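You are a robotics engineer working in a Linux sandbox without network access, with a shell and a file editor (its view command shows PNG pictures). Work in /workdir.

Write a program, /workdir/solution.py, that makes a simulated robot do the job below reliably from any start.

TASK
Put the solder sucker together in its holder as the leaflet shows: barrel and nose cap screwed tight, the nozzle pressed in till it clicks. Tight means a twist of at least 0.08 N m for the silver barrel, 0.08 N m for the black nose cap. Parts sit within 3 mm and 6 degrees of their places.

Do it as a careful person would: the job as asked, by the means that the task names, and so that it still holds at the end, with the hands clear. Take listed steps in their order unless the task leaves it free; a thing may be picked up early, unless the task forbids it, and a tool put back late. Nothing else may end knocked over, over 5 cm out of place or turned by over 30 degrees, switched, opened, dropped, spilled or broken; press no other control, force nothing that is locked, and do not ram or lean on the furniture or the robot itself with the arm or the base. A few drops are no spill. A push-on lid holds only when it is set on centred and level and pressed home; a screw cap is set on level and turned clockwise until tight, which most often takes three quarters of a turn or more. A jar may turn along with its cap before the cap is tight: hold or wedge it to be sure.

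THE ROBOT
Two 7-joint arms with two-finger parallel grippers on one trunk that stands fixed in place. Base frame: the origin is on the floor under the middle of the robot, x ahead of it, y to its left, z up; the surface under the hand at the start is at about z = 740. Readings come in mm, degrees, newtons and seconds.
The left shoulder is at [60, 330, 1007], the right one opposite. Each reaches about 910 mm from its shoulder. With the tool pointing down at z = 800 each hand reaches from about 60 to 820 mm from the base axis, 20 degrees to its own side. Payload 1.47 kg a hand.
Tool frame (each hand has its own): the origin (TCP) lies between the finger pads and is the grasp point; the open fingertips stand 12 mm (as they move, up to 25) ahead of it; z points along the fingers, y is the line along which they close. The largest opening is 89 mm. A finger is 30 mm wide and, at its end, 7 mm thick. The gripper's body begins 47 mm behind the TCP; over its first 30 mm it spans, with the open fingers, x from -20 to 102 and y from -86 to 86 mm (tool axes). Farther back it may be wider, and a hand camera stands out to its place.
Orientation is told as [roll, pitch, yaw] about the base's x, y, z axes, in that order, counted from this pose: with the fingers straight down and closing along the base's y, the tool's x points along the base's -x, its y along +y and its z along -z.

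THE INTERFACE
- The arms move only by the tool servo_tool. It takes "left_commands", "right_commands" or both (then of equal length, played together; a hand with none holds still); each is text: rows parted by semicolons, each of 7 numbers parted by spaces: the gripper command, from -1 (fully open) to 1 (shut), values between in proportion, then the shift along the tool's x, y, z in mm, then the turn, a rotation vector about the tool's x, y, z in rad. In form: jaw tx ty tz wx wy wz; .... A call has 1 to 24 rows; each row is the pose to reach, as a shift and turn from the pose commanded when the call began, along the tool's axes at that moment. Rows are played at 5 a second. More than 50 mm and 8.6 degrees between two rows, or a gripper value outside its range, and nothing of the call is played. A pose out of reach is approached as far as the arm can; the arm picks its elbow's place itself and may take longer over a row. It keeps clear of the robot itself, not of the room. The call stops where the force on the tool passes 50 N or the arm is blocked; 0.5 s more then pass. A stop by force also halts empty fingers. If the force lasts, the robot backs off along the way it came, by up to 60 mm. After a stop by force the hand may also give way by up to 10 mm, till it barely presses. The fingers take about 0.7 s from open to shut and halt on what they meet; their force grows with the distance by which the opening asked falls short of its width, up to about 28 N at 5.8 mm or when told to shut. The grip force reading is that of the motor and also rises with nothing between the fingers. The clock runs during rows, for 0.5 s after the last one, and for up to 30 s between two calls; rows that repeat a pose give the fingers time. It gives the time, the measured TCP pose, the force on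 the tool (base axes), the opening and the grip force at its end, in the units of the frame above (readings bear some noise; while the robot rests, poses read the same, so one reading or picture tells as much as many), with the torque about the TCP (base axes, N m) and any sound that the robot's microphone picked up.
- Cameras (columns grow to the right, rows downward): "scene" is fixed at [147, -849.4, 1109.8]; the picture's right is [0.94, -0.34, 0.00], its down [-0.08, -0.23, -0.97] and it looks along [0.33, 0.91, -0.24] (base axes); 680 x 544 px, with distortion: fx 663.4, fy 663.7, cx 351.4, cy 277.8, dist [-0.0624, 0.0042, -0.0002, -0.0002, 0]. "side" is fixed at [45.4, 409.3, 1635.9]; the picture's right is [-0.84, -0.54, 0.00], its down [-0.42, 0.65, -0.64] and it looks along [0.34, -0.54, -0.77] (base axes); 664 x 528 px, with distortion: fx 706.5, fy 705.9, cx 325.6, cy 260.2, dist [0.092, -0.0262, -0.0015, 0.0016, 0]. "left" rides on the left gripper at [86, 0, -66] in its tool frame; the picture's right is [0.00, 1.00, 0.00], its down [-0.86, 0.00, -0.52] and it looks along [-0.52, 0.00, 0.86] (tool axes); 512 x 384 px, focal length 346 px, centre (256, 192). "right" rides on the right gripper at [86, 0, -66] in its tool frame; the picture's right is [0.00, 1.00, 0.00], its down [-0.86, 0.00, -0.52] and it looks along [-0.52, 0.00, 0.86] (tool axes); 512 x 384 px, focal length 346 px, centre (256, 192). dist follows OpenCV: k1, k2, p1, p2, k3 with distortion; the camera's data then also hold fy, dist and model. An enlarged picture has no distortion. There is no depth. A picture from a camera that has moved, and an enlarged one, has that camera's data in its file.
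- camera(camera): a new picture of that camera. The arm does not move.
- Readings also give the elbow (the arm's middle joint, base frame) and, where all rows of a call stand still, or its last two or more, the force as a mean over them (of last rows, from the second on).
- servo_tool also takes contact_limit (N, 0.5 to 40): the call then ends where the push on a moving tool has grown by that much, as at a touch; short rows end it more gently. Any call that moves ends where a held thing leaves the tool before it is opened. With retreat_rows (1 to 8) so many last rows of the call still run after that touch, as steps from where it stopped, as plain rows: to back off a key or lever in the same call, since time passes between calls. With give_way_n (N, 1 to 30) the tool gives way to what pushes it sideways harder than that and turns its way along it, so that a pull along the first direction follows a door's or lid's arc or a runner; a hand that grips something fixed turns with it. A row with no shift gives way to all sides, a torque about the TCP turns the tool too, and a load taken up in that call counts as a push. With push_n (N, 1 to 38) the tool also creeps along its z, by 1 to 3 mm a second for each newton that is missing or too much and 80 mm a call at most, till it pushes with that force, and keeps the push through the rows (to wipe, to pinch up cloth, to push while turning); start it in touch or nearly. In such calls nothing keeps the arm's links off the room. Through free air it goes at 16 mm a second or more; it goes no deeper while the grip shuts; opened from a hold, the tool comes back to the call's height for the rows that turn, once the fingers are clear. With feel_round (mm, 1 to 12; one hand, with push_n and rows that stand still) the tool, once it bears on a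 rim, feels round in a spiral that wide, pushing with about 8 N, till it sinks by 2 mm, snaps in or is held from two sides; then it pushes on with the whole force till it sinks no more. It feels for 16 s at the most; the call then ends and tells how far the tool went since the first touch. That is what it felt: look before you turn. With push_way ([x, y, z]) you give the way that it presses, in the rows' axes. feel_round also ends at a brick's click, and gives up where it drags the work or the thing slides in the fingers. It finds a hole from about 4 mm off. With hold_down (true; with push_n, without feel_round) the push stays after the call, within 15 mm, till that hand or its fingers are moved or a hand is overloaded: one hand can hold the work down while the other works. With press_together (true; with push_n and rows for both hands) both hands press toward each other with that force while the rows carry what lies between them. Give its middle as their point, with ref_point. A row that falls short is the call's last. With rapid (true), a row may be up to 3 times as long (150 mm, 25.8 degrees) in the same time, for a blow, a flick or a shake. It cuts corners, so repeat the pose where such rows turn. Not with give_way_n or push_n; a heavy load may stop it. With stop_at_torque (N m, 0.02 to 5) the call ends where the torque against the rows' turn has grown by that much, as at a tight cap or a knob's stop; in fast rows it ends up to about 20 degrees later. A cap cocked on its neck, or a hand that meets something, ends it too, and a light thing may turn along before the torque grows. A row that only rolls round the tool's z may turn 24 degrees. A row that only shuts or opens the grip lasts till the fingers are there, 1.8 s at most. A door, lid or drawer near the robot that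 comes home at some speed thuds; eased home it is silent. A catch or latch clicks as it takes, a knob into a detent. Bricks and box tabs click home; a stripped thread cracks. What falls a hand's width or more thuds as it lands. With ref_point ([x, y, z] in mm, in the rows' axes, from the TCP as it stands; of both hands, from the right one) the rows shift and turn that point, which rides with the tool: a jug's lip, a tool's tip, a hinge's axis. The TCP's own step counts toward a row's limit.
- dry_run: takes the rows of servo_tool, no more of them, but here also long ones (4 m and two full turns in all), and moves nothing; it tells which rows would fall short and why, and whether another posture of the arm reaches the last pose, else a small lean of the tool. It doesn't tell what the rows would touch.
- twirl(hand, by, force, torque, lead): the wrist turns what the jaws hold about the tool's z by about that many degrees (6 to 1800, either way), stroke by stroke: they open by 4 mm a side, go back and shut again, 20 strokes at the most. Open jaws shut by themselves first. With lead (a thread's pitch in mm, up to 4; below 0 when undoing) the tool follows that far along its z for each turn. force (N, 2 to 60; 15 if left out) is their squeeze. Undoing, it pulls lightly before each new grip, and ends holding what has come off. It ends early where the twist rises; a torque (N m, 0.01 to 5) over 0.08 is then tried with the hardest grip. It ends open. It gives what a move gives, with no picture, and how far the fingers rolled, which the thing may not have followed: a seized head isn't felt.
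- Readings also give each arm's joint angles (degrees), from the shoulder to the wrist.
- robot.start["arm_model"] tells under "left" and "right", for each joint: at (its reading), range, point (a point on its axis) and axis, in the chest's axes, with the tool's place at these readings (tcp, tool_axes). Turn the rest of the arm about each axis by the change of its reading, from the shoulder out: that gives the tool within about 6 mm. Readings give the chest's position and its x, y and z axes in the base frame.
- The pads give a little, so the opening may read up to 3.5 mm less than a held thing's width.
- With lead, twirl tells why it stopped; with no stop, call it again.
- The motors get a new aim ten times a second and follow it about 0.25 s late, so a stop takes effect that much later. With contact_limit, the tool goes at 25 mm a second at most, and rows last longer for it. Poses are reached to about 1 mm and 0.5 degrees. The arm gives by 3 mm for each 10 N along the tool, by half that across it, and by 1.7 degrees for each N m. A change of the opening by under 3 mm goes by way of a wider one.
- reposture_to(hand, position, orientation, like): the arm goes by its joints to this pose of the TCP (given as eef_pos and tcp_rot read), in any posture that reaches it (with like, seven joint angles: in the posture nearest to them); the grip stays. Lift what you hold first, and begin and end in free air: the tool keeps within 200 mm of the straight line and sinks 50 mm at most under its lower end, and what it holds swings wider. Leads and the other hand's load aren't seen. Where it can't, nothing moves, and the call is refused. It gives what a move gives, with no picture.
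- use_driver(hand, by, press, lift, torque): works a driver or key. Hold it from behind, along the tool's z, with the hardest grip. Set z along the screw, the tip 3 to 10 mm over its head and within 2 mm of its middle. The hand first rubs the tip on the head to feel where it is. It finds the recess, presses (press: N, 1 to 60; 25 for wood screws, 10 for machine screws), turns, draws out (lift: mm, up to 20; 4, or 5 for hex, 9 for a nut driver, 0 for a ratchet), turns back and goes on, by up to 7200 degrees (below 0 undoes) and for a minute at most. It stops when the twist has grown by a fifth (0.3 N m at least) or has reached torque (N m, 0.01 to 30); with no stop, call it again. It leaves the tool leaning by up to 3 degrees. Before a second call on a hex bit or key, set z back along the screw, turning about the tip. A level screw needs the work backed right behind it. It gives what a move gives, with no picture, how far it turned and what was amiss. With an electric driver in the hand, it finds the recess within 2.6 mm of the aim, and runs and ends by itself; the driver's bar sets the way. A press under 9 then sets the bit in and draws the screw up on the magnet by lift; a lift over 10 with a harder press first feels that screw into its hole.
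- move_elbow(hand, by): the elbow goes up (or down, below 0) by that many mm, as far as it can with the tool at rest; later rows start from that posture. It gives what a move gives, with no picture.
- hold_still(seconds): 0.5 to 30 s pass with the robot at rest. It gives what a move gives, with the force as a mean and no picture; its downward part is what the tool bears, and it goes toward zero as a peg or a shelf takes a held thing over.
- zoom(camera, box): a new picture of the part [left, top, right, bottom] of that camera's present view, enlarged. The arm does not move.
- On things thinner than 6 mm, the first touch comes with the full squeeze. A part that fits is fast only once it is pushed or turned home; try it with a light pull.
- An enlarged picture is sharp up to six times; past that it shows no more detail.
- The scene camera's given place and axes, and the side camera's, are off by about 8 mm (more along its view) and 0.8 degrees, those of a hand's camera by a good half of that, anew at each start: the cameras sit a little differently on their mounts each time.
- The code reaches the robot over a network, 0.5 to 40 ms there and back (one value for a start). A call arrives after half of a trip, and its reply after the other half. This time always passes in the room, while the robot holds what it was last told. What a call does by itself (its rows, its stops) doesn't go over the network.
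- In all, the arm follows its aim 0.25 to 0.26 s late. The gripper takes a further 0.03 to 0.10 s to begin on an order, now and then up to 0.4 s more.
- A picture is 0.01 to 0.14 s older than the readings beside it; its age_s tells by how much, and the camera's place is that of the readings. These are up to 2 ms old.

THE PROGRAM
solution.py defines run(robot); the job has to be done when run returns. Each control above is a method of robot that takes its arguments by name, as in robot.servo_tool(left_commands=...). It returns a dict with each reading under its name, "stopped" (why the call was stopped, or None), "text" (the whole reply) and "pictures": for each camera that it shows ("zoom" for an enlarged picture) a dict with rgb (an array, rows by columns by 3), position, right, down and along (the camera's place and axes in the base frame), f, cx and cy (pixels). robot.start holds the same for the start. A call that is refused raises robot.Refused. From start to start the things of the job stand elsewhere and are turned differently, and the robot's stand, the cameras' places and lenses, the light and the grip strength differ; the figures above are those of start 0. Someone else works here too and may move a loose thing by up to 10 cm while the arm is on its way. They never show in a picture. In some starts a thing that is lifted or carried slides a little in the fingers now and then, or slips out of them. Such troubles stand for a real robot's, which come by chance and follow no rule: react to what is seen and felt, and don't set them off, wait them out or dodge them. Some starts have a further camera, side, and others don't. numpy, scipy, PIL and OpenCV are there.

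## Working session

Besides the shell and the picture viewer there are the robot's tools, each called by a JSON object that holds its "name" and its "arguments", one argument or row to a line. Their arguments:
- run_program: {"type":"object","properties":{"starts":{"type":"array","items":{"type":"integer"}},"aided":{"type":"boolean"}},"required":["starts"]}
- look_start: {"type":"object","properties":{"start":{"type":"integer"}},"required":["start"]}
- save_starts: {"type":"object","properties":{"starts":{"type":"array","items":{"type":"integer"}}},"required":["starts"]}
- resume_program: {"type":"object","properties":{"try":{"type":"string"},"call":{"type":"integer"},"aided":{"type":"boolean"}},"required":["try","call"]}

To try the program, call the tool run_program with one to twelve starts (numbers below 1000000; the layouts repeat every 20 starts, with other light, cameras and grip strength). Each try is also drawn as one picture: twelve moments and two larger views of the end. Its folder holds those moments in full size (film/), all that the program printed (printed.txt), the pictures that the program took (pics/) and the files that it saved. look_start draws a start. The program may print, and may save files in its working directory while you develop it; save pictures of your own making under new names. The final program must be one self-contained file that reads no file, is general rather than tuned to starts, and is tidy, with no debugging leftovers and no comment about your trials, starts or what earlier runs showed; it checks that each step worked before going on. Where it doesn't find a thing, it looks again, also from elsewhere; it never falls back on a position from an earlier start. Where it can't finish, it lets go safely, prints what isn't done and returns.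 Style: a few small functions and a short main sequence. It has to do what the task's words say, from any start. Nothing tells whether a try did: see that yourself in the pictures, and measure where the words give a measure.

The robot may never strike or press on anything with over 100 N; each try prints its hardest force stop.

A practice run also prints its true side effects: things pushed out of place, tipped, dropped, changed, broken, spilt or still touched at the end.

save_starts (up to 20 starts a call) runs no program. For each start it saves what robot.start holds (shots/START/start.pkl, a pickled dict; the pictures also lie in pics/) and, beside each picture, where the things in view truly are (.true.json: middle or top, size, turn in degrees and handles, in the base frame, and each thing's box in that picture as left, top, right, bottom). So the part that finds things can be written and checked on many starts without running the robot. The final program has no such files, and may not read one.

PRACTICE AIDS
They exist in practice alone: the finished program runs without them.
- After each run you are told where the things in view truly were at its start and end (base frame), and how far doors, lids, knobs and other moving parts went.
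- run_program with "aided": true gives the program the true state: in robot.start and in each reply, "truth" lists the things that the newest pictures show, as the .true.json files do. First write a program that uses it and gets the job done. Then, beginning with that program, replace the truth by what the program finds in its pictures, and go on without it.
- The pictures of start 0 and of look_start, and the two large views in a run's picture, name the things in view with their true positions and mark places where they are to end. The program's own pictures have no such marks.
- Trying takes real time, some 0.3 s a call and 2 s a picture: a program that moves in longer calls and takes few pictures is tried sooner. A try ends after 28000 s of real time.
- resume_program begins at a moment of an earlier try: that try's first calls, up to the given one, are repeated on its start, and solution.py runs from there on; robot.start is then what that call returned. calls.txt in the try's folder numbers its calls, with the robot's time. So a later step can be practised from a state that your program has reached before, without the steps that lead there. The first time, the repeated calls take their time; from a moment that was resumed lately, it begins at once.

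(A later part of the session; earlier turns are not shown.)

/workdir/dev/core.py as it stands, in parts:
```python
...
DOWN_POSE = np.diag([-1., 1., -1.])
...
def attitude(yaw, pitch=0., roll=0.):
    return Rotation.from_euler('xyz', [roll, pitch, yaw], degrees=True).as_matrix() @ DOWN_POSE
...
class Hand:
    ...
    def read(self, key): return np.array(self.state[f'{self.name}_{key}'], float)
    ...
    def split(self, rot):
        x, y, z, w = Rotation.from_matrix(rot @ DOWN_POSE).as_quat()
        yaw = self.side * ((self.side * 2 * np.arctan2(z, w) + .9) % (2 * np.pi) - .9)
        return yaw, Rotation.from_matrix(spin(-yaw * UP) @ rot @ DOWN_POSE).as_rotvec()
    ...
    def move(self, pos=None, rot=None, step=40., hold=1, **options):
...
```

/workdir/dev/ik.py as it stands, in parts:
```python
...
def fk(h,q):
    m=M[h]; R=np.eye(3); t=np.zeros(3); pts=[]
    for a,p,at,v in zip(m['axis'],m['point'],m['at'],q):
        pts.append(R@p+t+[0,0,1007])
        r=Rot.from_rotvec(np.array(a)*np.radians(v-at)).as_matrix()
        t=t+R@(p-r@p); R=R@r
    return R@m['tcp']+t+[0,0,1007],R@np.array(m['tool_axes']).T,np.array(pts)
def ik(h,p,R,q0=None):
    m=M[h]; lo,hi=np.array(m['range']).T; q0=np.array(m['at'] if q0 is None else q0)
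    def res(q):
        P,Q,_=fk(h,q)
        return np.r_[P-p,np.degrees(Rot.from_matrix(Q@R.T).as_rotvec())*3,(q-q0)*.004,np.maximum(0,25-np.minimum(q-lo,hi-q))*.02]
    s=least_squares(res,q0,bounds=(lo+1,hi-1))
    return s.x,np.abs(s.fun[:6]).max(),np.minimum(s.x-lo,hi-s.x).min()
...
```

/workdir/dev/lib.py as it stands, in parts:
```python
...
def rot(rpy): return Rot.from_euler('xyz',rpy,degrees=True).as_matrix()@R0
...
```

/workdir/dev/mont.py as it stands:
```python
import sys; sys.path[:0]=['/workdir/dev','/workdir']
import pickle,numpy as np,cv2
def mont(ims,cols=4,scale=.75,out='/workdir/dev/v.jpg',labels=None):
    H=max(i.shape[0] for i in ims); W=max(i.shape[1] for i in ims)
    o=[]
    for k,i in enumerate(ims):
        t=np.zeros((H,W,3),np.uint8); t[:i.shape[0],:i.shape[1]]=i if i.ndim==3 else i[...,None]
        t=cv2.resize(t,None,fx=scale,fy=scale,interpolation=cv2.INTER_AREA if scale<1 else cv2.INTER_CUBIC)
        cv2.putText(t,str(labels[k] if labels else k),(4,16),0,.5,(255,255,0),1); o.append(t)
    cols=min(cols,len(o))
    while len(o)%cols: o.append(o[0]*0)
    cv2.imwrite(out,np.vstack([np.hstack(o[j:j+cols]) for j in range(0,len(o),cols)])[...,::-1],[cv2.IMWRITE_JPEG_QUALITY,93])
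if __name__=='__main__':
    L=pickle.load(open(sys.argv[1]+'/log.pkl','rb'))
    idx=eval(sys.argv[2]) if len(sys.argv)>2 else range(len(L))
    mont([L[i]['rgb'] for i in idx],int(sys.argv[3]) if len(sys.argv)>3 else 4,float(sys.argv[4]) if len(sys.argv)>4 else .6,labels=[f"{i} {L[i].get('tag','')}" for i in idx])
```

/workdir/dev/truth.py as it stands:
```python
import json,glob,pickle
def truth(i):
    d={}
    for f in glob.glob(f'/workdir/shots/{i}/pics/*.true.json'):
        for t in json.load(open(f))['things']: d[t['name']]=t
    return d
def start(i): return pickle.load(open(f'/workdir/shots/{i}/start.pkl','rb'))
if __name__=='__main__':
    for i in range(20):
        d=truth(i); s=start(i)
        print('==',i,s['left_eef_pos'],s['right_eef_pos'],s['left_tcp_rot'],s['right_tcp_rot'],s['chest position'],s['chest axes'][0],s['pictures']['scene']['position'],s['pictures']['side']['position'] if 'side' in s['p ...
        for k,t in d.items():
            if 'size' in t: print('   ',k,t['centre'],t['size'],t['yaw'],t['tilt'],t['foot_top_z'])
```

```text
truly, at the start (base frame, mm): blue sucker handle middle [560.0, 94.0, 789.0], turned -119.0 degrees; brass piston middle [605.0, 172.0, 783.0], turned -119.0 degrees; steel spring middle [429.0, -31.0, 760.0], turned -87.0 degrees; yellow filter middle [531.0, 204.0, 771.0], turned -83.0 degrees; silver barrel middle [404.0, 43.0, 777.0], turned -89.0 degrees; black nose cap middle [493.0, 175.0, 774.0], turned -74.0 degrees; white nozzle middle [461.0, 147.0, 774.0], turned -119.0 degrees; sucker parts block middle [535.0, 161.0, 753.0], turned -119.0 degrees; silver heat sink middle [495.0, -340.0, 750.0], turned -95.0 degrees; yellow taped transformer middle [375.0, -340.0, 754.0], turned -84.0 degrees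; brown flat box left side middle [451.0, -426.0, 741.0], turned to 0.0 degrees (shut 90.0, open 0.0); leaflet middle [802.0, 53.0, 873.0], turned -86.0 degrees
truly, at the end (base frame, mm): blue sucker handle middle [560.0, 94.0, 789.0], turned -119.0 degrees; brass piston middle [605.0, 172.0, 783.0], turned -119.0 degrees; steel spring middle [429.0, -31.0, 760.0], turned -87.0 degrees; yellow filter middle [531.0, 204.0, 771.0], turned -83.0 degrees; silver barrel middle [404.0, 43.0, 777.0], turned -89.0 degrees; black nose cap middle [493.0, 175.0, 774.0], turned -74.0 degrees; white nozzle middle [461.0, 147.0, 774.0], turned -119.0 degrees; sucker parts block middle [535.0, 161.0, 753.0], turned -119.0 degrees; yellow taped transformer middle [375.0, -340.0, 754.0], turned -84.0 degrees; silver heat sink middle [495.0, -340.0, 750.0], turned -95.0 degrees; leaflet middle [802.0, 53.0, 873.0], turned -86.0 degrees; brown flat box left front ear middle [357.0, -426.0, 741.0], turned to -0.0 degrees (shut 90.0, open 0.0); brown flat box left side middle [451.0, -426.0, 741.0], turned to 0.0 degrees (shut 90.0, open 0.0); brown flat box left back ear middle [542.0, -426.0, 741.0], turned to 0.0 degrees (shut 90.0, open 0.0); brown flat box front wall middle [360.0, -540.0, 741.0], turned to -0.0 degrees (shut 90.0, open 0.0); brown flat box wall top middle [334.0, -540.0, 741.0], turned to -0.0 degrees (shut 90.0, open 0.0)
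truly, parts that move: brown flat box left side turns from 90 (shut) to 0 (open) degrees: 0 at the start, 0 to 0 on the way, 0 at the end; brown flat box left front ear turns from 90 (shut) to 0 (open) degrees: -0 at the start, -0 to -0 on the way, -0 at the end; brown flat box left back ear turns from 90 (shut) to 0 (open) degrees: 0 at the start, 0 to 0 on the way, 0 at the end; brown flat box front wall turns from 90 (shut) to 0 (open) degrees: -0 at the start, -0 to -0 on the way, -0 at the end; brown flat box wall top turns from 90 (shut) to 0 (open) degrees: -0 at the start, -0 to -0 on the way, -0 at the end; brown flat box inner wall turns from 90 (shut) to 0 (open) degrees: 0 at the start, 0 to 0 on the way, 0 at the end
right [461.28 147.05 788.18  -1.04  -1.26  -1.2 ] [-0.67  0.11  0.24] res [ 0.07 -0.04 -0.    0.03  0.01  0.09 -0.01 -0.   -0.04  0.02 -0.2   0.04  0.15 -0.2 ]
left [461.26 147.16 788.07  -3.44  -2.06  11.29] [ 0.37 -0.18 -0.37] res [ 0.1  -0.04 -0.03 -0.03 -0.04 -0.   -0.    0.04 -0.04 -0.01 -0.06 -0.02  0.09  0.07]

start 36: the program ran to its end; ended at 87 s after 113 calls; force stops 0; side effects: none; picture: runs/006_start36/film.png
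truly, at the start (base frame, mm): blue sucker handle middle [528.0, 45.0, 789.0], turned -89.0 degrees; brass piston middle [527.0, 135.0, 783.0], turned -89.0 degrees; steel spring middle [598.0, 172.0, 760.0], turned -86.0 degrees; yellow filter middle [421.0, 116.0, 771.0], turned 77.0 degrees; silver barrel middle [281.0, 164.0, 777.0], turned 74.0 degrees; black nose cap middle [468.0, 34.0, 774.0], turned -108.0 degrees; white nozzle middle [415.0, 41.0, 774.0], turned -89.0 degrees; sucker parts block middle [472.0, 90.0, 753.0], turned -89.0 degrees; silver heat sink middle [445.0, -340.0, 750.0], turned -95.0 degrees; leaflet middle [736.0, 65.0, 873.0], turned -92.0 degrees; yellow taped transformer middle [325.0, -340.0, 754.0], turned -84.0 degrees; brown flat box left back ear middle [493.0, -426.0, 741.0], turned to 0.0 degrees (shut 90.0, open 0.0); brown flat box left side middle [401.0, -426.0, 741.0], turned to 0.0 degrees (shut 90.0, open 0.0)
truly, at the end (base frame, mm): blue sucker handle middle [528.0, 45.0, 789.0], turned -89.0 degrees; brass piston middle [527.0, 135.0, 783.0], turned -89.0 degrees; steel spring middle [598.0, 172.0, 760.0], turned -86.0 degrees; yellow filter middle [421.0, 116.0, 771.0], turned 77.0 degrees; silver barrel middle [281.0, 164.0, 777.0], turned 74.0 degrees; black nose cap middle [468.0, 34.0, 774.0], turned -108.0 degrees; white nozzle middle [415.0, 41.0, 774.0], turned -89.0 degrees; sucker parts block middle [472.0, 90.0, 753.0], turned -89.0 degrees; leaflet middle [736.0, 65.0, 873.0], turned -92.0 degrees; yellow taped transformer middle [325.0, -340.0, 754.0], turned -84.0 degrees; silver heat sink middle [445.0, -340.0, 750.0], turned -95.0 degrees; brown flat box left side middle [401.0, -426.0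, 741.0], turned to 0.0 degrees (shut 90.0, open 0.0); brown flat box left front ear middle [307.0, -426.0, 741.0], turned to -0.0 degrees (shut 90.0, open 0.0); brown flat box left back ear middle [493.0, -426.0, 741.0], turned to 0.0 degrees (shut 90.0, open 0.0); brown flat box middle [402.0, -540.0, 741.0], turned -90.0 degrees; brown flat box front wall middle [310.0, -540.0, 741.0], turned to -0.0 degrees (shut 90.0, open 0.0)
truly, parts that move: brown flat box left back ear turns from 90 (shut) to 0 (open) degrees: 0 at the start, 0 to 0 on the way, 0 at the end; brown flat box left side turns from 90 (shut) to 0 (open) degrees: 0 at the start, 0 to 0 on the way, 0 at the end; brown flat box left front ear turns from 90 (shut) to 0 (open) degrees: -0 at the start, -0 to -0 on the way, -0 at the end; brown flat box left lid wing turns from 90 (shut) to 0 (open) degrees: 0 at the start, 0 to 0 on the way, 0 at the end; brown flat box front wall turns from 90 (shut) to 0 (open) degrees: -0 at the start, -0 to -0 on the way, -0 at the end; brown flat box back wall turns from 90 (shut) to 0 (open) degrees: -0 at the start, -0 to -0 on the way, -0 at the end
right [415.34  41.03 787.66   1.47   1.68  -4.5 ] [0.64 0.07 0.22] res [ 0.04  0.13 -0.02 -0.03 -0.05 -0.01  0.01 -0.02 -0.04 -0.04 -0.02 -0.06  0.1   0.04]
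left [413.14  40.92 780.67   5.12   8.48   2.27] [0.28 0.31 0.25] res [-0.04  0.02  0.02 -0.    0.02 -0.01  0.01  0.03 -0.02 -0.02  0.   -0.02  0.   -0.01]

start 37: the program ran to its end; ended at 98 s after 114 calls; force stops 0; side effects: none; picture: runs/006_start37/film.png
truly, at the start (base frame, mm): blue sucker handle middle [602.0, 59.0, 789.0], turned -91.0 degrees; brass piston middle [605.0, 149.0, 783.0], turned -91.0 degrees; steel spring middle [436.0, -50.0, 760.0], turned -83.0 degrees; yellow filter middle [561.0, 47.0, 771.0], turned -147.0 degrees; silver barrel middle [683.0, 45.0, 777.0], turned -163.0 degrees; black nose cap middle [508.0, 144.0, 774.0], turned 95.0 degrees; white nozzle middle [490.0, 59.0, 774.0], turned -91.0 degrees; sucker parts block middle [549.0, 106.0, 753.0], turned -91.0 degrees; yellow taped transformer middle [425.0, -340.0, 754.0], turned -84.0 degrees; silver heat sink middle [545.0, -340.0, 750.0], turned -95.0 degrees; brown flat box left front ear middle [407.0, -426.0, 741.0], turned to -0.0 degrees (shut 90.0, open 0.0); brown flat box left side middle [501.0, -426.0, 741.0], turned to 0.0 degrees (shut 90.0, open 0.0); brown flat box left back ear middle [593.0, -426.0, 741.0], turned to 0.0 degrees (shut 90.0, open 0.0); leaflet middle [815.0, 19.0, 873.0], turned -92.0 degrees
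truly, at the end (base frame, mm): blue sucker handle middle [602.0, 59.0, 789.0], turned -91.0 degrees; brass piston middle [605.0, 149.0, 783.0], turned -91.0 degrees; steel spring middle [436.0, -50.0, 760.0], turned -83.0 degrees; yellow filter middle [561.0, 47.0, 771.0], turned -147.0 degrees; silver barrel middle [683.0, 45.0, 777.0], turned -163.0 degrees; black nose cap middle [508.0, 144.0, 774.0], turned 95.0 degrees; white nozzle middle [490.0, 59.0, 774.0], turned -91.0 degrees; sucker parts block middle [549.0, 106.0, 753.0], turned -91.0 degrees; yellow taped transformer middle [425.0, -340.0, 754.0], turned -84.0 degrees; brown flat box left front ear middle [407.0, -426.0, 741.0], turned to -0.0 degrees (shut 90.0, open 0.0); silver heat sink middle [545.0, -340.0, 750.0], turned -95.0 degrees; leaflet middle [815.0, 19.0, 873.0], turned -92.0 degrees; brown flat box left side middle [501.0, -426.0, 741.0], turned to 0.0 degrees (shut 90.0, open 0.0); brown flat box wall top middle [384.0, -540.0, 741.0], turned to -0.0 degrees (shut 90.0, open 0.0); brown flat box inner wall middle [358.0, -540.0, 741.0], turned to 0.0 degrees (shut 90.0, open 0.0); brown flat box front wall middle [410.0, -540.0, 741.0], turned to -0.0 degrees (shut 90.0, open 0.0)
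truly, parts that move: brown flat box left front ear turns from 90 (shut) to 0 (open) degrees: -0 at the start, -0 to -0 on the way, -0 at the end; brown flat box left side turns from 90 (shut) to 0 (open) degrees: 0 at the start, 0 to 0 on the way, 0 at the end; brown flat box left back ear turns from 90 (shut) to 0 (open) degrees: 0 at the start, 0 to 0 on the way, 0 at the end; brown flat box wall top turns from 90 (shut) to 0 (open) degrees: -0 at the start, -0 to -0 on the way, -0 at the end; brown flat box front wall turns from 90 (shut) to 0 (open) degrees: -0 at the start, -0 to -0 on the way, -0 at the end; brown flat box inner wall turns from 90 (shut) to 0 (open) degrees: 0 at the start, 0 to 0 on the way, 0 at the end
right [489.8   58.74 787.55  -1.53  -4.54   3.83] [-0.07  0.22  0.01] res [ 0.24 -0.05 -0.05 -0.   -0.05  0.03 -0.06  0.03  0.09  0.01 -0.04  0.01 -0.04 -0.02]
left [489.87  58.78 787.75   2.62  -0.77  -4.63] [-0.49  0.03 -0.36] res [-0.32  0.17  0.09 -0.04  0.09 -0.05  0.09 -0.08 -0.   -0.   -0.14 -0.    0.04  0.04]

start 38: the program ran to its end; ended at 94 s after 113 calls; force stops 0; side effects: none; picture: runs/006_start38/film.png
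truly, at the start (base frame, mm): blue sucker handle middle [505.0, -84.0, 789.0], turned -78.0 degrees; brass piston middle [486.0, 5.0, 783.0], turned -78.0 degrees; steel spring middle [279.0, -128.0, 760.0], turned -110.0 degrees; yellow filter middle [373.0, -64.0, 771.0], turned 37.0 degrees; silver barrel middle [565.0, -110.0, 777.0], turned 112.0 degrees; black nose cap middle [434.0, -102.0, 774.0], turned -75.0 degrees; white nozzle middle [395.0, -110.0, 774.0], turned -78.0 degrees; silver heat sink middle [445.0, -490.0, 750.0], turned -95.0 degrees; sucker parts block middle [442.0, -50.0, 753.0], turned -78.0 degrees; yellow taped transformer middle [325.0, -490.0, 754.0], turned -84.0 degrees; brown flat box left back ear middle [493.0, -576.0, 741.0], turned to 0.0 degrees (shut 90.0, open 0.0); brown flat box left side middle [402.0, -576.0, 741.0], turned to 0.0 degrees (shut 90.0, open 0.0); brown flat box left lid wing middle [583.0, -586.0, 741.0], turned to 0.0 degrees (shut 90.0, open 0.0); brown flat box left front ear middle [307.0, -576.0, 741.0], turned to -0.0 degrees (shut 90.0, open 0.0); leaflet middle [722.0, -74.0, 873.0], turned -86.0 degrees; brown flat box back wall middle [493.0, -690.0, 741.0], turned to -0.0 degrees (shut 90.0, open 0.0)
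truly, at the end (base frame, mm): blue sucker handle middle [505.0, -84.0, 789.0], turned -78.0 degrees; brass piston middle [486.0, 5.0, 783.0], turned -78.0 degrees; steel spring middle [279.0, -128.0, 760.0], turned -110.0 degrees; yellow filter middle [373.0, -64.0, 771.0], turned 37.0 degrees; silver barrel middle [565.0, -110.0, 777.0], turned 112.0 degrees; black nose cap middle [434.0, -102.0, 774.0], turned -75.0 degrees; white nozzle middle [395.0, -110.0, 774.0], turned -78.0 degrees; sucker parts block middle [442.0, -50.0, 753.0], turned -78.0 degrees; leaflet middle [722.0, -74.0, 873.0], turned -86.0 degrees; yellow taped transformer middle [325.0, -490.0, 754.0], turned -84.0 degrees; silver heat sink middle [445.0, -490.0, 750.0], turned -95.0 degrees; brown flat box left side middle [402.0, -576.0, 741.0], turned to 0.0 degrees (shut 90.0, open 0.0); brown flat box left front ear middle [307.0, -576.0, 741.0], turned to -0.0 degrees (shut 90.0, open 0.0)
truly, parts that move: brown flat box left back ear turns from 90 (shut) to 0 (open) degrees: 0 at the start, 0 to 0 on the way, 0 at the end; brown flat box left side turns from 90 (shut) to 0 (open) degrees: 0 at the start, 0 to 0 on the way, 0 at the end; brown flat box left lid wing turns from 90 (shut) to 0 (open) degrees: 0 at the start, 0 to 0 on the way, 0 at the end; brown flat box left front ear turns from 90 (shut) to 0 (open) degrees: -0 at the start, -0 to -0 on the way, -0 at the end; brown flat box back wall turns from 90 (shut) to 0 (open) degrees: -0 at the start, -0 to -0 on the way, -0 at the end
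right [ 394.71 -108.52  785.32    1.11    0.08    2.01] [ 0.17  0.62 -0.36] res [-0.05  0.    0.02  0.01  0.02 -0.01  0.06 -0.   -0.01 -0.02 -0.02  0.01 -0.03  0.01]
left [ 394.99 -109.57  787.78    6.02   -5.23   -3.27] [-0.38  0.32  0.62] res [ 0.08 -0.11 -0.08  0.07 -0.04  0.04 -0.06  0.02  0.01  0.03  0.26  0.07 -0.07 -0.17]

start 39: the program ran to its end; ended at 100 s after 114 calls; force stops 0; side effects: none; picture: runs/006_start39/film.png
truly, at the start (base frame, mm): blue sucker handle middle [369.0, -7.0, 789.0], turned -88.0 degrees; brass piston middle [368.0, 84.0, 783.0], turned -88.0 degrees; steel spring middle [265.0, 179.0, 760.0], turned 24.0 degrees; yellow filter middle [330.0, 101.0, 771.0], turned 107.0 degrees; silver barrel middle [489.0, -2.0, 777.0], turned -167.0 degrees; black nose cap middle [255.0, 36.0, 774.0], turned -88.0 degrees; white nozzle middle [257.0, -12.0, 774.0], turned -88.0 degrees; sucker parts block middle [313.0, 38.0, 753.0], turned -88.0 degrees; yellow taped transformer middle [325.0, -340.0, 754.0], turned -84.0 degrees; silver heat sink middle [445.0, -340.0, 750.0], turned -95.0 degrees; brown flat box left side middle [401.0, -426.0, 741.0], turned to 0.0 degrees (shut 90.0, open 0.0)
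truly, at the end (base frame, mm): blue sucker handle middle [369.0, -7.0, 789.0], turned -88.0 degrees; brass piston middle [368.0, 84.0, 783.0], turned -88.0 degrees; steel spring middle [265.0, 179.0, 760.0], turned 24.0 degrees; yellow filter middle [330.0, 101.0, 771.0], turned 107.0 degrees; silver barrel middle [489.0, -2.0, 777.0], turned -167.0 degrees; black nose cap middle [255.0, 36.0, 774.0], turned -88.0 degrees; white nozzle middle [257.0, -12.0, 774.0], turned -88.0 degrees; sucker parts block middle [313.0, 38.0, 753.0], turned -88.0 degrees; leaflet middle [715.0, 91.0, 873.0], turned -76.0 degrees; yellow taped transformer middle [325.0, -340.0, 754.0], turned -84.0 degrees; silver heat sink middle [445.0, -340.0, 750.0], turned -95.0 degrees; brown flat box left side middle [401.0, -426.0, 741.0], turned to 0.0 degrees (shut 90.0, open 0.0); brown flat box left front ear middle [307.0, -426.0, 741.0], turned to -0.0 degrees (shut 90.0, open 0.0); brown flat box left back ear middle [493.0, -426.0, 741.0], turned to 0.0 degrees (shut 90.0, open 0.0); brown flat box middle [402.0, -540.0, 741.0], turned -90.0 degrees; brown flat box front wall middle [310.0, -540.0, 741.0], turned to -0.0 degrees (shut 90.0, open 0.0)
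truly, parts that move: brown flat box left side turns from 90 (shut) to 0 (open) degrees: 0 at the start, 0 to 0 on the way, 0 at the end; brown flat box left front ear turns from 90 (shut) to 0 (open) degrees: -0 at the start, -0 to -0 on the way, -0 at the end; brown flat box left back ear turns from 90 (shut) to 0 (open) degrees: 0 at the start, 0 to 0 on the way, 0 at the end; brown flat box front wall turns from 90 (shut) to 0 (open) degrees: -0 at the start, -0 to -0 on the way, -0 at the end; brown flat box wall top turns from 90 (shut) to 0 (open) degrees: -0 at the start, -0 to -0 on the way, -0 at the end; brown flat box left lid wing turns from 90 (shut) to 0 (open) degrees: 0 at the start, 0 to 0 on the way, 0 at the end
right [257.   -11.76 788.14  -4.23   5.64   1.95] [-0.06  0.45  0.  ] res [ 0.12 -0.11 -0.03  0.02 -0.04  0.07 -0.04  0.07  0.12 -0.03 -0.15 -0.04  0.02  0.  ]
left [256.99 -11.8  787.94  -4.49   3.74  10.12] [-0.12 -0.17  0.17] res [-0.05 -0.03 -0.01 -0.01  0.01  0.02  0.04 -0.01  0.03  0.03 -0.05  0.07  0.04 -0.08]
```

```bash
cd /workdir; cat runs/006_start20/stair.txt; echo; cat runs/006_start29/stair.txt; echo; python3 - <<'E'
import sys; sys.path.insert(0,'dev')
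from core import *
for s,rng in ((31,range(4,11)),(36,range(11,18)),(38,range(4,11))):
    L=pickle.load(open(f'runs/006_start{s}/log.pkl','rb'))
    print(s,[(l['view'].tcp.round(),) for l in L[:4]])
    for i in rng:
        l=L[i]; print(l['hand'],l['view'].tcp,Rotation.from_matrix(l['view'].tool@DOWN_POSE).as_euler('xyz',degrees=True).round(),l['poses']['left' if l['hand']=='right' else 'right'][0])
from mont import mont
L=pickle.load(open(f'runs/006_start25/log.pkl','rb'))
mont([l['rgb'] for l in L[:4]],2,.45)
E
ls runs/006_start31/pics | head -5; du -sh runs; df -h . | tail -1
```

```text
[[ 0.9  1.   1.   1.   1.   1.   1.4  1.3  1.3  1.3  1.3  2.3  2.2  2.2  2.2  0.6  0.6  0.6  0.6  0.6  0.6  0.6  0.6  0.6]
 [-0.5 -0.6 -0.6 -0.6 -0.6 -0.6  0.6  0.5  0.5  0.5  0.5 -0.1 -0.1 -0.1 -0.1 -0.6 -0.5 -0.5 -0.5 -0.5 -0.5 -0.5 -0.5 -0.5]
 [-0.5 -0.4 -0.4 -0.4 -0.4 -0.4 -0.5 -0.5 -0.5 -0.5 -0.5 -0.9 -0.8 -0.8 -0.8 -0.6 -0.7 -0.6 -0.6 -0.6 -0.6 -0.6 -0.6 -0.6]]
[[1.1 1.6 1.6 0.6 0.6 0.6 0.6 0.6 0.6 0.6 0.6 0.6 0.6 0.6 0.6 0.6 0.6 0.6 0.6 0.6 0.6 0.6 0.6 0.5]
 [0.7 1.8 1.7 2.3 2.3 2.3 2.3 2.3 2.3 2.3 2.3 2.3 2.3 2.3 2.3 2.3 2.3 2.3 2.3 2.3 2.3 2.3 2.3 2.2]
 [3.  1.8 1.9 1.1 1.  1.  1.  1.  1.  1.  1.  1.  1.  1.  1.  1.  1.  1.  1.  1.  1.  1.  1.  0.1]]
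31 [(array([ 478.,   18., 1099.]),), (array([ 483., -240., 1102.]),), (array([ 523.,   17., 1130.]),), (array([ 522., -243., 1129.]),)]
right [ 307.7 -144.9  916.9] [ 0. -0. -0.] [ 380.1  331.  1094.9]
right [ 295.6 -200.4  877.1] [-0.  0.  0.] [ 380.1  330.9 1094.9]
right [320.7 -87.1 878. ] [-0. -0. -0.] [ 380.   331.  1094.9]
right [317.8 -93.6 888. ] [ 0. -0. -8.] [ 380.   331.  1094.9]
right [317.7 -93.7 887.8] [ 0.  0. -8.] [ 380.1  331.  1094.9]
right [317.7 -93.7 887.8] [ 0.  0. -8.] [ 380.1  331.  1094.9]
right [317.7 -93.7 887.8] [ 0.  0. -8.] [ 380.1  331.  1094.9]
36 [(array([ 483.,  -60., 1100.]),), (array([ 482.,  202., 1102.]),), (array([ 521.,  -57., 1130.]),), (array([ 523.,  200., 1128.]),)]
left [417.3  41.4 916.7] [-0. -0. -0.] [ 378.8 -331.1 1100.8]
left [405.9 -13.1 876.8] [ 0.  0. -1.] [ 378.8 -331.1 1100.8]
left [422.7  95.1 879.6] [-0.  0.  1.] [ 378.9 -330.9 1100.8]
left [421.   82.3 897.7] [ 0.  0. 14.] [ 378.8 -331.  1100.8]
left [421.   82.3 897.7] [-0.  0. 14.] [ 378.8 -331.  1100.8]
left [421.   82.3 897.7] [-0.  0. 14.] [ 378.8 -331.  1100.8]
left [421.   82.3 897.7] [-0.  0. 14.] [ 378.8 -331.  1100.8]
38 [(array([ 484.,   27., 1100.]),), (array([ 484., -232., 1099.]),), (array([ 521.,   27., 1130.]),), (array([ 522., -234., 1131.]),)]
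right [ 392.5 -109.6  918.7] [-0.  0. -0.] [ 379.2  331.  1098.4]
right [ 386.1 -164.9  877.2] [-0. -0.  0.] [ 379.3  331.  1098.5]
right [404.6 -54.2 877.9] [ 0. -0. -0.] [ 379.2  331.1 1098.5]
right [403.2 -66.9 894. ] [  0.  -0. -12.] [ 379.3  331.1 1098.4]
right [403.3 -67.  894. ] [  0.  -0. -12.] [ 379.4  331.1 1098.5]
right [403.3 -67.  894. ] [  0.  -0. -12.] [ 379.4  331.1 1098.5]
right [403.3 -67.  894. ] [  0.  -0. -12.] [ 379.4  331.1 1098.5]
000_left.json
000_left.png
000_right.json
000_right.png
000_scene.json
681M	runs
/dev/vda        252G  2.1G   80G   3% /
```

View /workdir/dev/v.jpg

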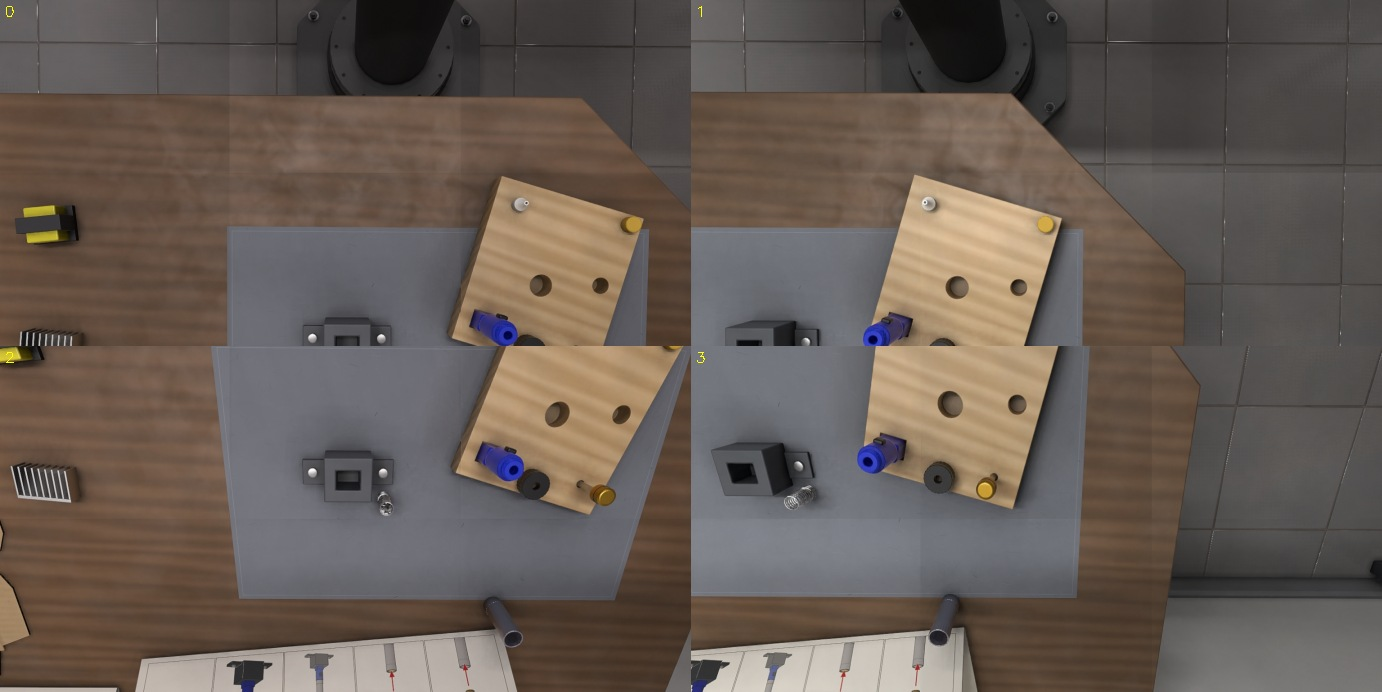

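```bash
cd /workdir
sed -n '45,62p' runs/006_start36/calls.txt | tr '\n' ';'; cat > solution.py <<'E'
import sys; sys.path.insert(0,'/workdir/dev')
from core import *
def run(robot):
    st=dict(robot.start); L,R=Hand(robot,'left',st),Hand(robot,'right',st)
    N=np.array([415,41,788.])
    print(L.pos,L.read('joint angles'))
    for ro,pi,ya,off in [(0,0,60,(0,0,170)),(0,20,120,(0,0,100))]:
        Q=attitude(ya,pi,ro); L.move(N-Q@off,Q,hold=2); print('\n'.join(l for l in st['text'].split('\n') if not l.startswith(('right','chest'))))
E
```

```text
45 30.8 s servo_tool;46 33.5 s servo_tool;47 33.5 s zoom;48 35.0 s servo_tool;49 35.0 s zoom;50 36.6 s servo_tool;51 36.6 s zoom;52 37.7 s servo_tool;53 37.7 s zoom;54 38.5 s servo_tool;55 38.5 s zoom;56 39.2 s servo_tool;57 39.2 s zoom;58 39.9 s servo_tool;59 39.9 s zoom;60 41.5 s servo_tool;61 41.5 s zoom;62 42.9 s servo_tool;
```

{"name": "resume_program", "arguments": {
  "try": "006_start36",
  "call": 51
}}

```text
start 36: the program ran to its end; ended at 38 s after 2 calls; force stops 0; side effects: none; picture: runs/007_start36/film.png
truly, at the start (base frame, mm): blue sucker handle middle [528.0, 45.0, 789.0], turned -89.0 degrees; brass piston middle [527.0, 135.0, 783.0], turned -89.0 degrees; steel spring middle [598.0, 172.0, 760.0], turned -86.0 degrees; yellow filter middle [421.0, 116.0, 771.0], turned 77.0 degrees; silver barrel middle [281.0, 164.0, 777.0], turned 74.0 degrees; black nose cap middle [468.0, 34.0, 774.0], turned -108.0 degrees; white nozzle middle [415.0, 41.0, 774.0], turned -89.0 degrees; sucker parts block middle [472.0, 90.0, 753.0], turned -89.0 degrees; silver heat sink middle [445.0, -340.0, 750.0], turned -95.0 degrees; leaflet middle [736.0, 65.0, 873.0], turned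 -92.0 degrees; yellow taped transformer middle [325.0, -340.0, 754.0], turned -84.0 degrees; brown flat box left back ear middle [493.0, -426.0, 741.0], turned to 0.0 degrees (shut 90.0, open 0.0); brown flat box left side middle [401.0, -426.0, 741.0], turned to 0.0 degrees (shut 90.0, open 0.0)
truly, at the end (base frame, mm): blue sucker handle middle [528.0, 45.0, 789.0], turned -89.0 degrees; brass piston middle [527.0, 135.0, 783.0], turned -89.0 degrees; steel spring middle [598.0, 172.0, 760.0], turned -86.0 degrees; yellow filter middle [421.0, 116.0, 771.0], turned 77.0 degrees; silver barrel middle [281.0, 164.0, 777.0], turned 74.0 degrees; black nose cap middle [468.0, 34.0, 774.0], turned -108.0 degrees; white nozzle middle [415.0, 41.0, 774.0], turned -89.0 degrees; sucker parts block middle [472.0, 90.0, 753.0], turned -89.0 degrees; leaflet middle [736.0, 65.0, 873.0], turned -92.0 degrees; yellow taped transformer middle [325.0, -340.0, 754.0], turned -84.0 degrees; silver heat sink middle [445.0, -340.0, 750.0], turned -95.0 degrees; brown flat box left side middle [401.0, -426.0, 741.0], turned to 0.0 degrees (shut 90.0, open 0.0); brown flat box left front ear middle [307.0, -426.0, 741.0], turned to -0.0 degrees (shut 90.0, open 0.0); brown flat box left back ear middle [493.0, -426.0, 741.0], turned to 0.0 degrees (shut 90.0, open 0.0); brown flat box middle [402.0, -540.0, 741.0], turned -90.0 degrees; brown flat box front wall middle [310.0, -540.0, 741.0], turned to -0.0 degrees (shut 90.0, open 0.0)
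truly, parts that move: brown flat box left back ear turns from 90 (shut) to 0 (open) degrees: 0 at the start, 0 to 0 on the way, 0 at the end; brown flat box left side turns from 90 (shut) to 0 (open) degrees: 0 at the start, 0 to 0 on the way, 0 at the end; brown flat box left front ear turns from 90 (shut) to 0 (open) degrees: -0 at the start, -0 to -0 on the way, -0 at the end; brown flat box left lid wing turns from 90 (shut) to 0 (open) degrees: 0 at the start, 0 to 0 on the way, 0 at the end; brown flat box front wall turns from 90 (shut) to 0 (open) degrees: -0 at the start, -0 to -0 on the way, -0 at the end; brown flat box back wall turns from 90 (shut) to 0 (open) degrees: -0 at the start, -0 to -0 on the way, -0 at the end
[422.1  95.3 879.3] [-74.3 -95.9  68.8 125.2  82.3 110.9 160.6]
t: 37.7
left_eef_pos: [421.3, 82.9, 897.9]
left_tcp_rot: [0.0, 0.0, 14.7]
left_contact_force: [-0.1, -0.1, -0.3]
left_wrist_torque: [0.03, -0.02, 0.02]
left_finger_gap: 88.8
left_grasp_force: 0.1
left_joint angles: [-80.7, -106.3, 59.5, 122.6, 88.2, 124.2, 175.4]
left_elbow: [58.4, 36.2, 952.3]
left hand out of reach, approached as far as the arm can: row 3 (row 3: joint 7 at its end (1 is at the shoulder); short by 14.0 mm and 8.0 degrees)
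left joints allow a turn about the tool's z of: [350.0, 0.0]
t: 38.4
left_eef_pos: [421.4, 82.8, 898.1]
left_tcp_rot: [-0.1, 0.1, 14.6]
left_contact_force: [0.2, -0.2, 0.0]
left_wrist_torque: [0.03, -0.02, -0.01]
left_finger_gap: 88.8
left_grasp_force: 0.0
left_joint angles: [-80.7, -106.2, 59.5, 122.5, 88.2, 124.2, 175.3]
left_elbow: [57.6, 39.5, 949.5]
left hand out of reach, approached as far as the arm can: row 1 (row 1: joint 7 at its end (1 is at the shoulder); short by 2.0 mm and 7.0 degrees)
left joints allow a turn about the tool's z of: [350.0, 0.0]
```

```bash
cd /workdir; python3 - <<'E'
import sys; sys.path.insert(0,'dev')
from truth import *; import numpy as np
for i in range(20):
    s=start(i); print(i,np.round(s['left_joint angles']).astype(int).tolist(),np.round(s['right_joint angles']).astype(int).tolist())
E
cat > dev/ik3.py <<'E'
from ik import *
for h,sg in (('left',1),('right',-1)):
  for p in ([400,330*sg,1100],[420,250*sg,1100],[450,0,900],[300,-100*sg,820],[600,100*sg,820]):
    q,e,m=ik(h,np.array(p),rot([0,0,45*sg]),[20,0,0,115,0,65,-90]); print(h,p,q.round(),round(e,1),round(m),fk(h,q)[2][3].round())
E
cd dev; python3 ik3.py
```

```text
0 [77, -29, -52, 126, -23, 74, -145] [82, -24, -51, 125, -20, 72, -140]
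1 [66, -21, -37, 121, -13, 76, -146] [30, -6, 0, 117, 0, 69, -151]
2 [38, -18, -14, 117, -4, 81, -154] [75, -18, -59, 120, -16, 70, -158]
3 [66, -36, -49, 129, -27, 77, -151] [17, 2, 12, 107, 0, 70, -152]
4 [37, -25, -17, 129, -7, 75, -156] [50, -18, -12, 114, -4, 83, -141]
5 [40, -13, -14, 116, -3, 76, -152] [62, -23, -23, 120, -9, 82, -138]
6 [78, -23, -58, 121, -20, 73, -151] [60, -31, -23, 121, -12, 88, -139]
7 [39, -7, 2, 103, 0, 84, -139] [73, -44, -42, 128, -28, 88, -139]
8 [56, -31, -40, 130, -20, 76, -154] [30, -6, 0, 116, 0, 70, -150]
9 [46, -34, -24, 122, -13, 89, -154] [37, -12, 2, 111, 0, 81, -142]
10 [68, -30, -48, 120, -22, 82, -152] [82, -26, -49, 120, -20, 78, -140]
11 [28, -3, 3, 113, 0, 70, -149] [-58, -10, 43, 119, 7, 68, 162]
12 [61, -20, -21, 116, -7, 83, -138] [83, -22, -51, 121, -17, 74, -141]
13 [39, -16, -15, 127, -4, 69, -154] [42, -8, -13, 117, -2, 71, -150]
14 [36, -26, -16, 125, -7, 80, -157] [60, -23, -21, 117, -8, 84, -139]
15 [38, -18, -16, 127, -5, 71, -155] [43, -8, -14, 111, -2, 77, -150]
16 [56, -23, -40, 126, -16, 72, -157] [27, -2, 5, 109, 0, 73, -148]
17 [66, -28, -37, 122, -17, 82, -145] [50, -18, -12, 114, -4, 84, -141]
18 [40, -9, 0, 104, 0, 84, -140] [-59, -16, 42, 121, 11, 71, 159]
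19 [38, -18, -14, 116, -4, 82, -155] [83, -18, -51, 121, -14, 71, -142]
left [400, 330, 1100] [  18.  -27.  -14.  120.   -6.   87. -129.] 0.0 46 [ -21.  370. 1291.]
left [420, 250, 1100] [  21.  -21.   -7.  116.   -2.   85. -120.] 0.0 55 [  10.  356. 1299.]
left [450, 0, 900] [ 31.  12.  10. 114.  -3.  54. -93.] 0.0 67 [ 151.  265. 1283.]
left [300, -100, 820] [ 46.  17.  15. 122.  -7.  41. -69.] 0.0 59 [ 143.  224. 1273.]
left [600, 100, 820] [  19.   32.    5.   98.   -3.   50. -110.] 0.0 65 [ 247.  261. 1228.]
right [400, -330, 1100] [  18.  -27.  -14.  120.   -6.   87. -129.] 0.0 46 [ -21. -369. 1291.]
right [420, -250, 1100] [  21.  -21.   -7.  116.   -2.   85. -120.] 0.0 55 [  10. -356. 1299.]
right [450, 0, 900] [ 31.  12.  10. 114.  -2.  54. -93.] 0.0 67 [ 151. -265. 1283.]
right [300, 100, 820] [ 46.  17.  15. 122.  -7.  41. -69.] 0.0 59 [ 143. -224. 1273.]
right [600, -100, 820] [  19.   32.    5.   98.   -3.   50. -110.] 0.0 65 [ 247. -261. 1228.]
```

```bash
cd /workdir
cat > solution.py <<'E'
import sys; sys.path.insert(0,'/workdir/dev')
from core import *
np.set_printoptions(precision=1,suppress=True,linewidth=250)
def run(robot):
    st=dict(robot.start); L,R=Hand(robot,'left',st),Hand(robot,'right',st)
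    f=open('o.txt','w')
    def pr(*a): print(*a,file=f,flush=True)
    pr(L.read('joint angles'),R.read('joint angles'))
    for h in (L,R):
        st.update(robot.reposture_to(hand=h.name,position=[400,330*h.side,1100],orientation=[0,0,45*h.side],like=[18,-27,-14,120,-6,87,-129])); pr(st['t'],h.pos,h.read('joint angles'))
    P=np.array([450,-50,1000.]); R.move(P,attitude(0)); pr(R.pos-P,R.read('joint angles'))
    def step(d,n=2,**k):
        d=DOWN_POSE@d; st.update(robot.servo_tool(right_commands='; '.join([f'-1 {d[0]} {d[1]} {d[2]} 0 0 0']*n),**k))
    for d,n in (([.3,0,0],16),([-.3,0,0],16),([0,0,-1],20),([0,0,-5],10),([0,0,0],4)):
        out=[];J=[]
        for k in range(n):
            step(d); P=P+d; out.append(R.pos-P); J.append(R.read('joint angles'))
        pr(d); pr(np.array(out).T)
        if d[0]>0: pr(np.array(J).T-np.array(J[0])[:,None])
    out=[]
    for k in range(10):
        step([0,0,8],1);step([0,0,-8],3); out.append(R.pos-P)
    pr('return'); pr(np.array(out).T)
    out=[]
    for k in range(10):
        step([0,0,3],12); P=P+[0,0,3]; out.append(R.pos-P)
    pr('long hold'); pr(np.array(out).T)
E
```

```text
(no output)
```

{"name": "run_program", "arguments": {
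  "starts": [11]
}}

```text
start 11: the program ran to its end; ended at 117 s after 99 calls; force stops 0; side effects: none; picture: runs/008_start11/film.png
truly, at the start (base frame, mm): blue sucker handle middle [402.0, -84.0, 789.0], turned -59.0 degrees; brass piston middle [356.0, -6.0, 783.0], turned -59.0 degrees; steel spring middle [489.0, 21.0, 760.0], turned 136.0 degrees; yellow filter middle [268.0, -46.0, 771.0], turned 131.0 degrees; silver barrel middle [546.0, -229.0, 777.0], turned 93.0 degrees; black nose cap middle [289.0, -86.0, 774.0], turned -123.0 degrees; white nozzle middle [307.0, -144.0, 774.0], turned -59.0 degrees; silver heat sink middle [445.0, -490.0, 750.0], turned -95.0 degrees; brown flat box left back ear middle [493.0, -576.0, 741.0], turned to 0.0 degrees (shut 90.0, open 0.0); yellow taped transformer middle [325.0, -490.0, 754.0], turned -84.0 degrees; brown flat box left side middle [402.0, -576.0, 741.0], turned to 0.0 degrees (shut 90.0, open 0.0); brown flat box left lid wing middle [583.0, -586.0, 741.0], turned to 0.0 degrees (shut 90.0, open 0.0); sucker parts block middle [331.0, -73.0, 753.0], turned -59.0 degrees; leaflet middle [712.0, -239.0, 873.0], turned -90.0 degrees; brown flat box left front ear middle [307.0, -576.0, 741.0], turned to -0.0 degrees (shut 90.0, open 0.0); brown flat box back wall middle [493.0, -690.0, 741.0], turned to -0.0 degrees (shut 90.0, open 0.0)
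truly, at the end (base frame, mm): blue sucker handle middle [402.0, -84.0, 789.0], turned -59.0 degrees; brass piston middle [356.0, -6.0, 783.0], turned -59.0 degrees; steel spring middle [489.0, 21.0, 760.0], turned 136.0 degrees; yellow filter middle [268.0, -46.0, 771.0], turned 131.0 degrees; silver barrel middle [546.0, -229.0, 777.0], turned 93.0 degrees; black nose cap middle [289.0, -86.0, 774.0], turned -123.0 degrees; white nozzle middle [307.0, -144.0, 774.0], turned -59.0 degrees; sucker parts block middle [331.0, -73.0, 753.0], turned -59.0 degrees; leaflet middle [712.0, -239.0, 873.0], turned -90.0 degrees
truly, parts that move: brown flat box left back ear turns from 90 (shut) to 0 (open) degrees: 0 at the start, 0 to 0 on the way, 0 at the end; brown flat box left side turns from 90 (shut) to 0 (open) degrees: 0 at the start, 0 to 0 on the way, 0 at the end; brown flat box left lid wing turns from 90 (shut) to 0 (open) degrees: 0 at the start, 0 to 0 on the way, 0 at the end; brown flat box left front ear turns from 90 (shut) to 0 (open) degrees: -0 at the start, -0 to -0 on the way, -0 at the end; brown flat box back wall turns from 90 (shut) to 0 (open) degrees: -0 at the start, -0 to -0 on the way, -0 at the end
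```

```bash
cd /workdir; cat runs/008*/o.txt
```

```text
[  28.5   -2.8    2.9  112.7    0.1   70.  -148.6] [-58.2  -9.6  43.  119.2   7.   68.  161.7]
1.4 [ 399.7  330.8 1100.6] [  18.5  -27.6  -14.1  120.3   -6.1   86.4 -128.7]
7.7 [ 400.1 -330.  1100.2] [  17.8  -27.3  -13.1  120.2   -6.2   86.4 -128.6]
[-0.1  0.2  2.5] [  35.3    0.8    0.4  110.2    0.1   69.  -144.5]
[0.3, 0, 0]
[[-0.4  0.4 -0.1 -0.4 -0.7 -1.  -1.3 -1.1 -0.2 -0.5  0.4  0.1 -0.2 -0.4  0.3 -0.1]
 [ 0.  -0.4 -0.2 -0.2 -0.2 -0.2 -0.2  0.5  0.1  0.2  0.6  0.7  0.7  0.6  0.1  0.2]
 [ 2.6  2.3  1.2  1.3  1.3  1.3  1.3  1.3  0.5  0.6  0.5  0.6  0.6  1.4  0.2  0.4]]
[[ 0.  -0.1 -0.1 -0.1 -0.1 -0.1 -0.1 -0.1 -0.1 -0.1 -0.2 -0.2 -0.2 -0.2 -0.2 -0.2]
 [ 0.   0.1  0.1  0.1  0.1  0.1  0.1  0.3  0.4  0.4  0.7  0.6  0.6  0.6  0.7  0.7]
 [ 0.  -0.1 -0.1 -0.1 -0.1 -0.1 -0.1  0.  -0.1 -0.1 -0.1 -0.1 -0.1 -0.1 -0.1 -0.1]
 [ 0.  -0.1  0.   0.   0.   0.   0.  -0.2 -0.1 -0.2 -0.5 -0.5 -0.5 -0.6 -0.6 -0.6]
 [ 0.   0.   0.   0.   0.   0.   0.   0.   0.   0.   0.   0.   0.   0.   0.   0. ]
 [ 0.   0.  -0.2 -0.2 -0.2 -0.2 -0.2 -0.1 -0.3 -0.3 -0.2 -0.2 -0.2 -0.1 -0.2 -0.2]
 [ 0.  -0.1 -0.1 -0.1 -0.1 -0.1 -0.1  0.  -0.1 -0.1 -0.2 -0.2 -0.2 -0.2 -0.3 -0.3]]
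[-0.3, 0, 0]
[[ 0.2 -0.4 -0.1  0.2 -0.4 -0.1 -0.6 -0.3 -0.   0.3 -0.5 -0.  -0.3 -0.2  0.1 -0.4]
 [-0.1  0.5  0.4  0.4  0.1  0.1  0.7  0.6  0.6  0.6  0.2  0.2  1.8  0.6  0.7  0.9]
 [ 1.6  0.3  0.3  0.3  0.5  0.5  0.3  0.3  0.3  0.3  0.6  0.8  0.9  0.9  0.9  0.6]]
[0, 0, -1]
[[-0.5 -0.4 -0.7 -0.7 -0.7 -0.5 -0.4 -0.2  0.6 -0.2 -0.7 -0.2 -0.1  0.2 -0.1 -0.9 -0.5 -0.8 -0.9 -0.7]
 [ 1.1  0.9  1.   0.9  1.   1.   0.9  1.1  0.2  0.9  0.1  0.   1.1  1.   0.9  0.6  0.2  0.5  0.5  0.3]
 [ 0.8  0.7  0.4  0.4  1.6  1.2  0.7  0.9  0.6  0.6  0.8  1.4  1.4  1.5  1.4  0.7  0.7  0.7  0.4  0.4]]
[0, 0, -5]
[[-0.4 -0.1  0.4  0.4 -0.5 -0.5 -0.5 -0.2 -0.4 -0.3]
 [ 0.5  0.1 -0.2  0.   0.7  0.6  0.3  0.5  0.6  0.2]
 [ 0.6  1.   1.2  1.1  0.3  0.2  0.2  0.9  0.7  0.9]]
[0, 0, 0]
[[-0.3 -0.3 -0.3 -0.3]
 [ 0.3  0.3  0.3  0.3]
 [ 0.9  0.9  0.9  0.9]]
return
[[ 0.1 -1.4 -0.7 -1.1 -0.5 -0.6  0.   0.1  0.2  0.2]
 [ 0.8  0.5  0.5  0.6 -0.1  0.2  0.6  0.4  0.5  0.3]
 [ 0.5  0.8  0.4  0.8 -0.2  0.7  0.4  0.7  0.5  0.9]]
long hold
[[ 0.2  0.1 -0.1 -0.9 -0.1 -0.2  0.1  0.  -0.3 -0.3]
 [ 0.4  0.5  0.3  0.7  0.3  0.2  0.3  0.1  0.   0. ]
 [ 0.   0.5  0.5  0.4  0.5  0.5  0.6  0.6  0.9  0.9]]
```

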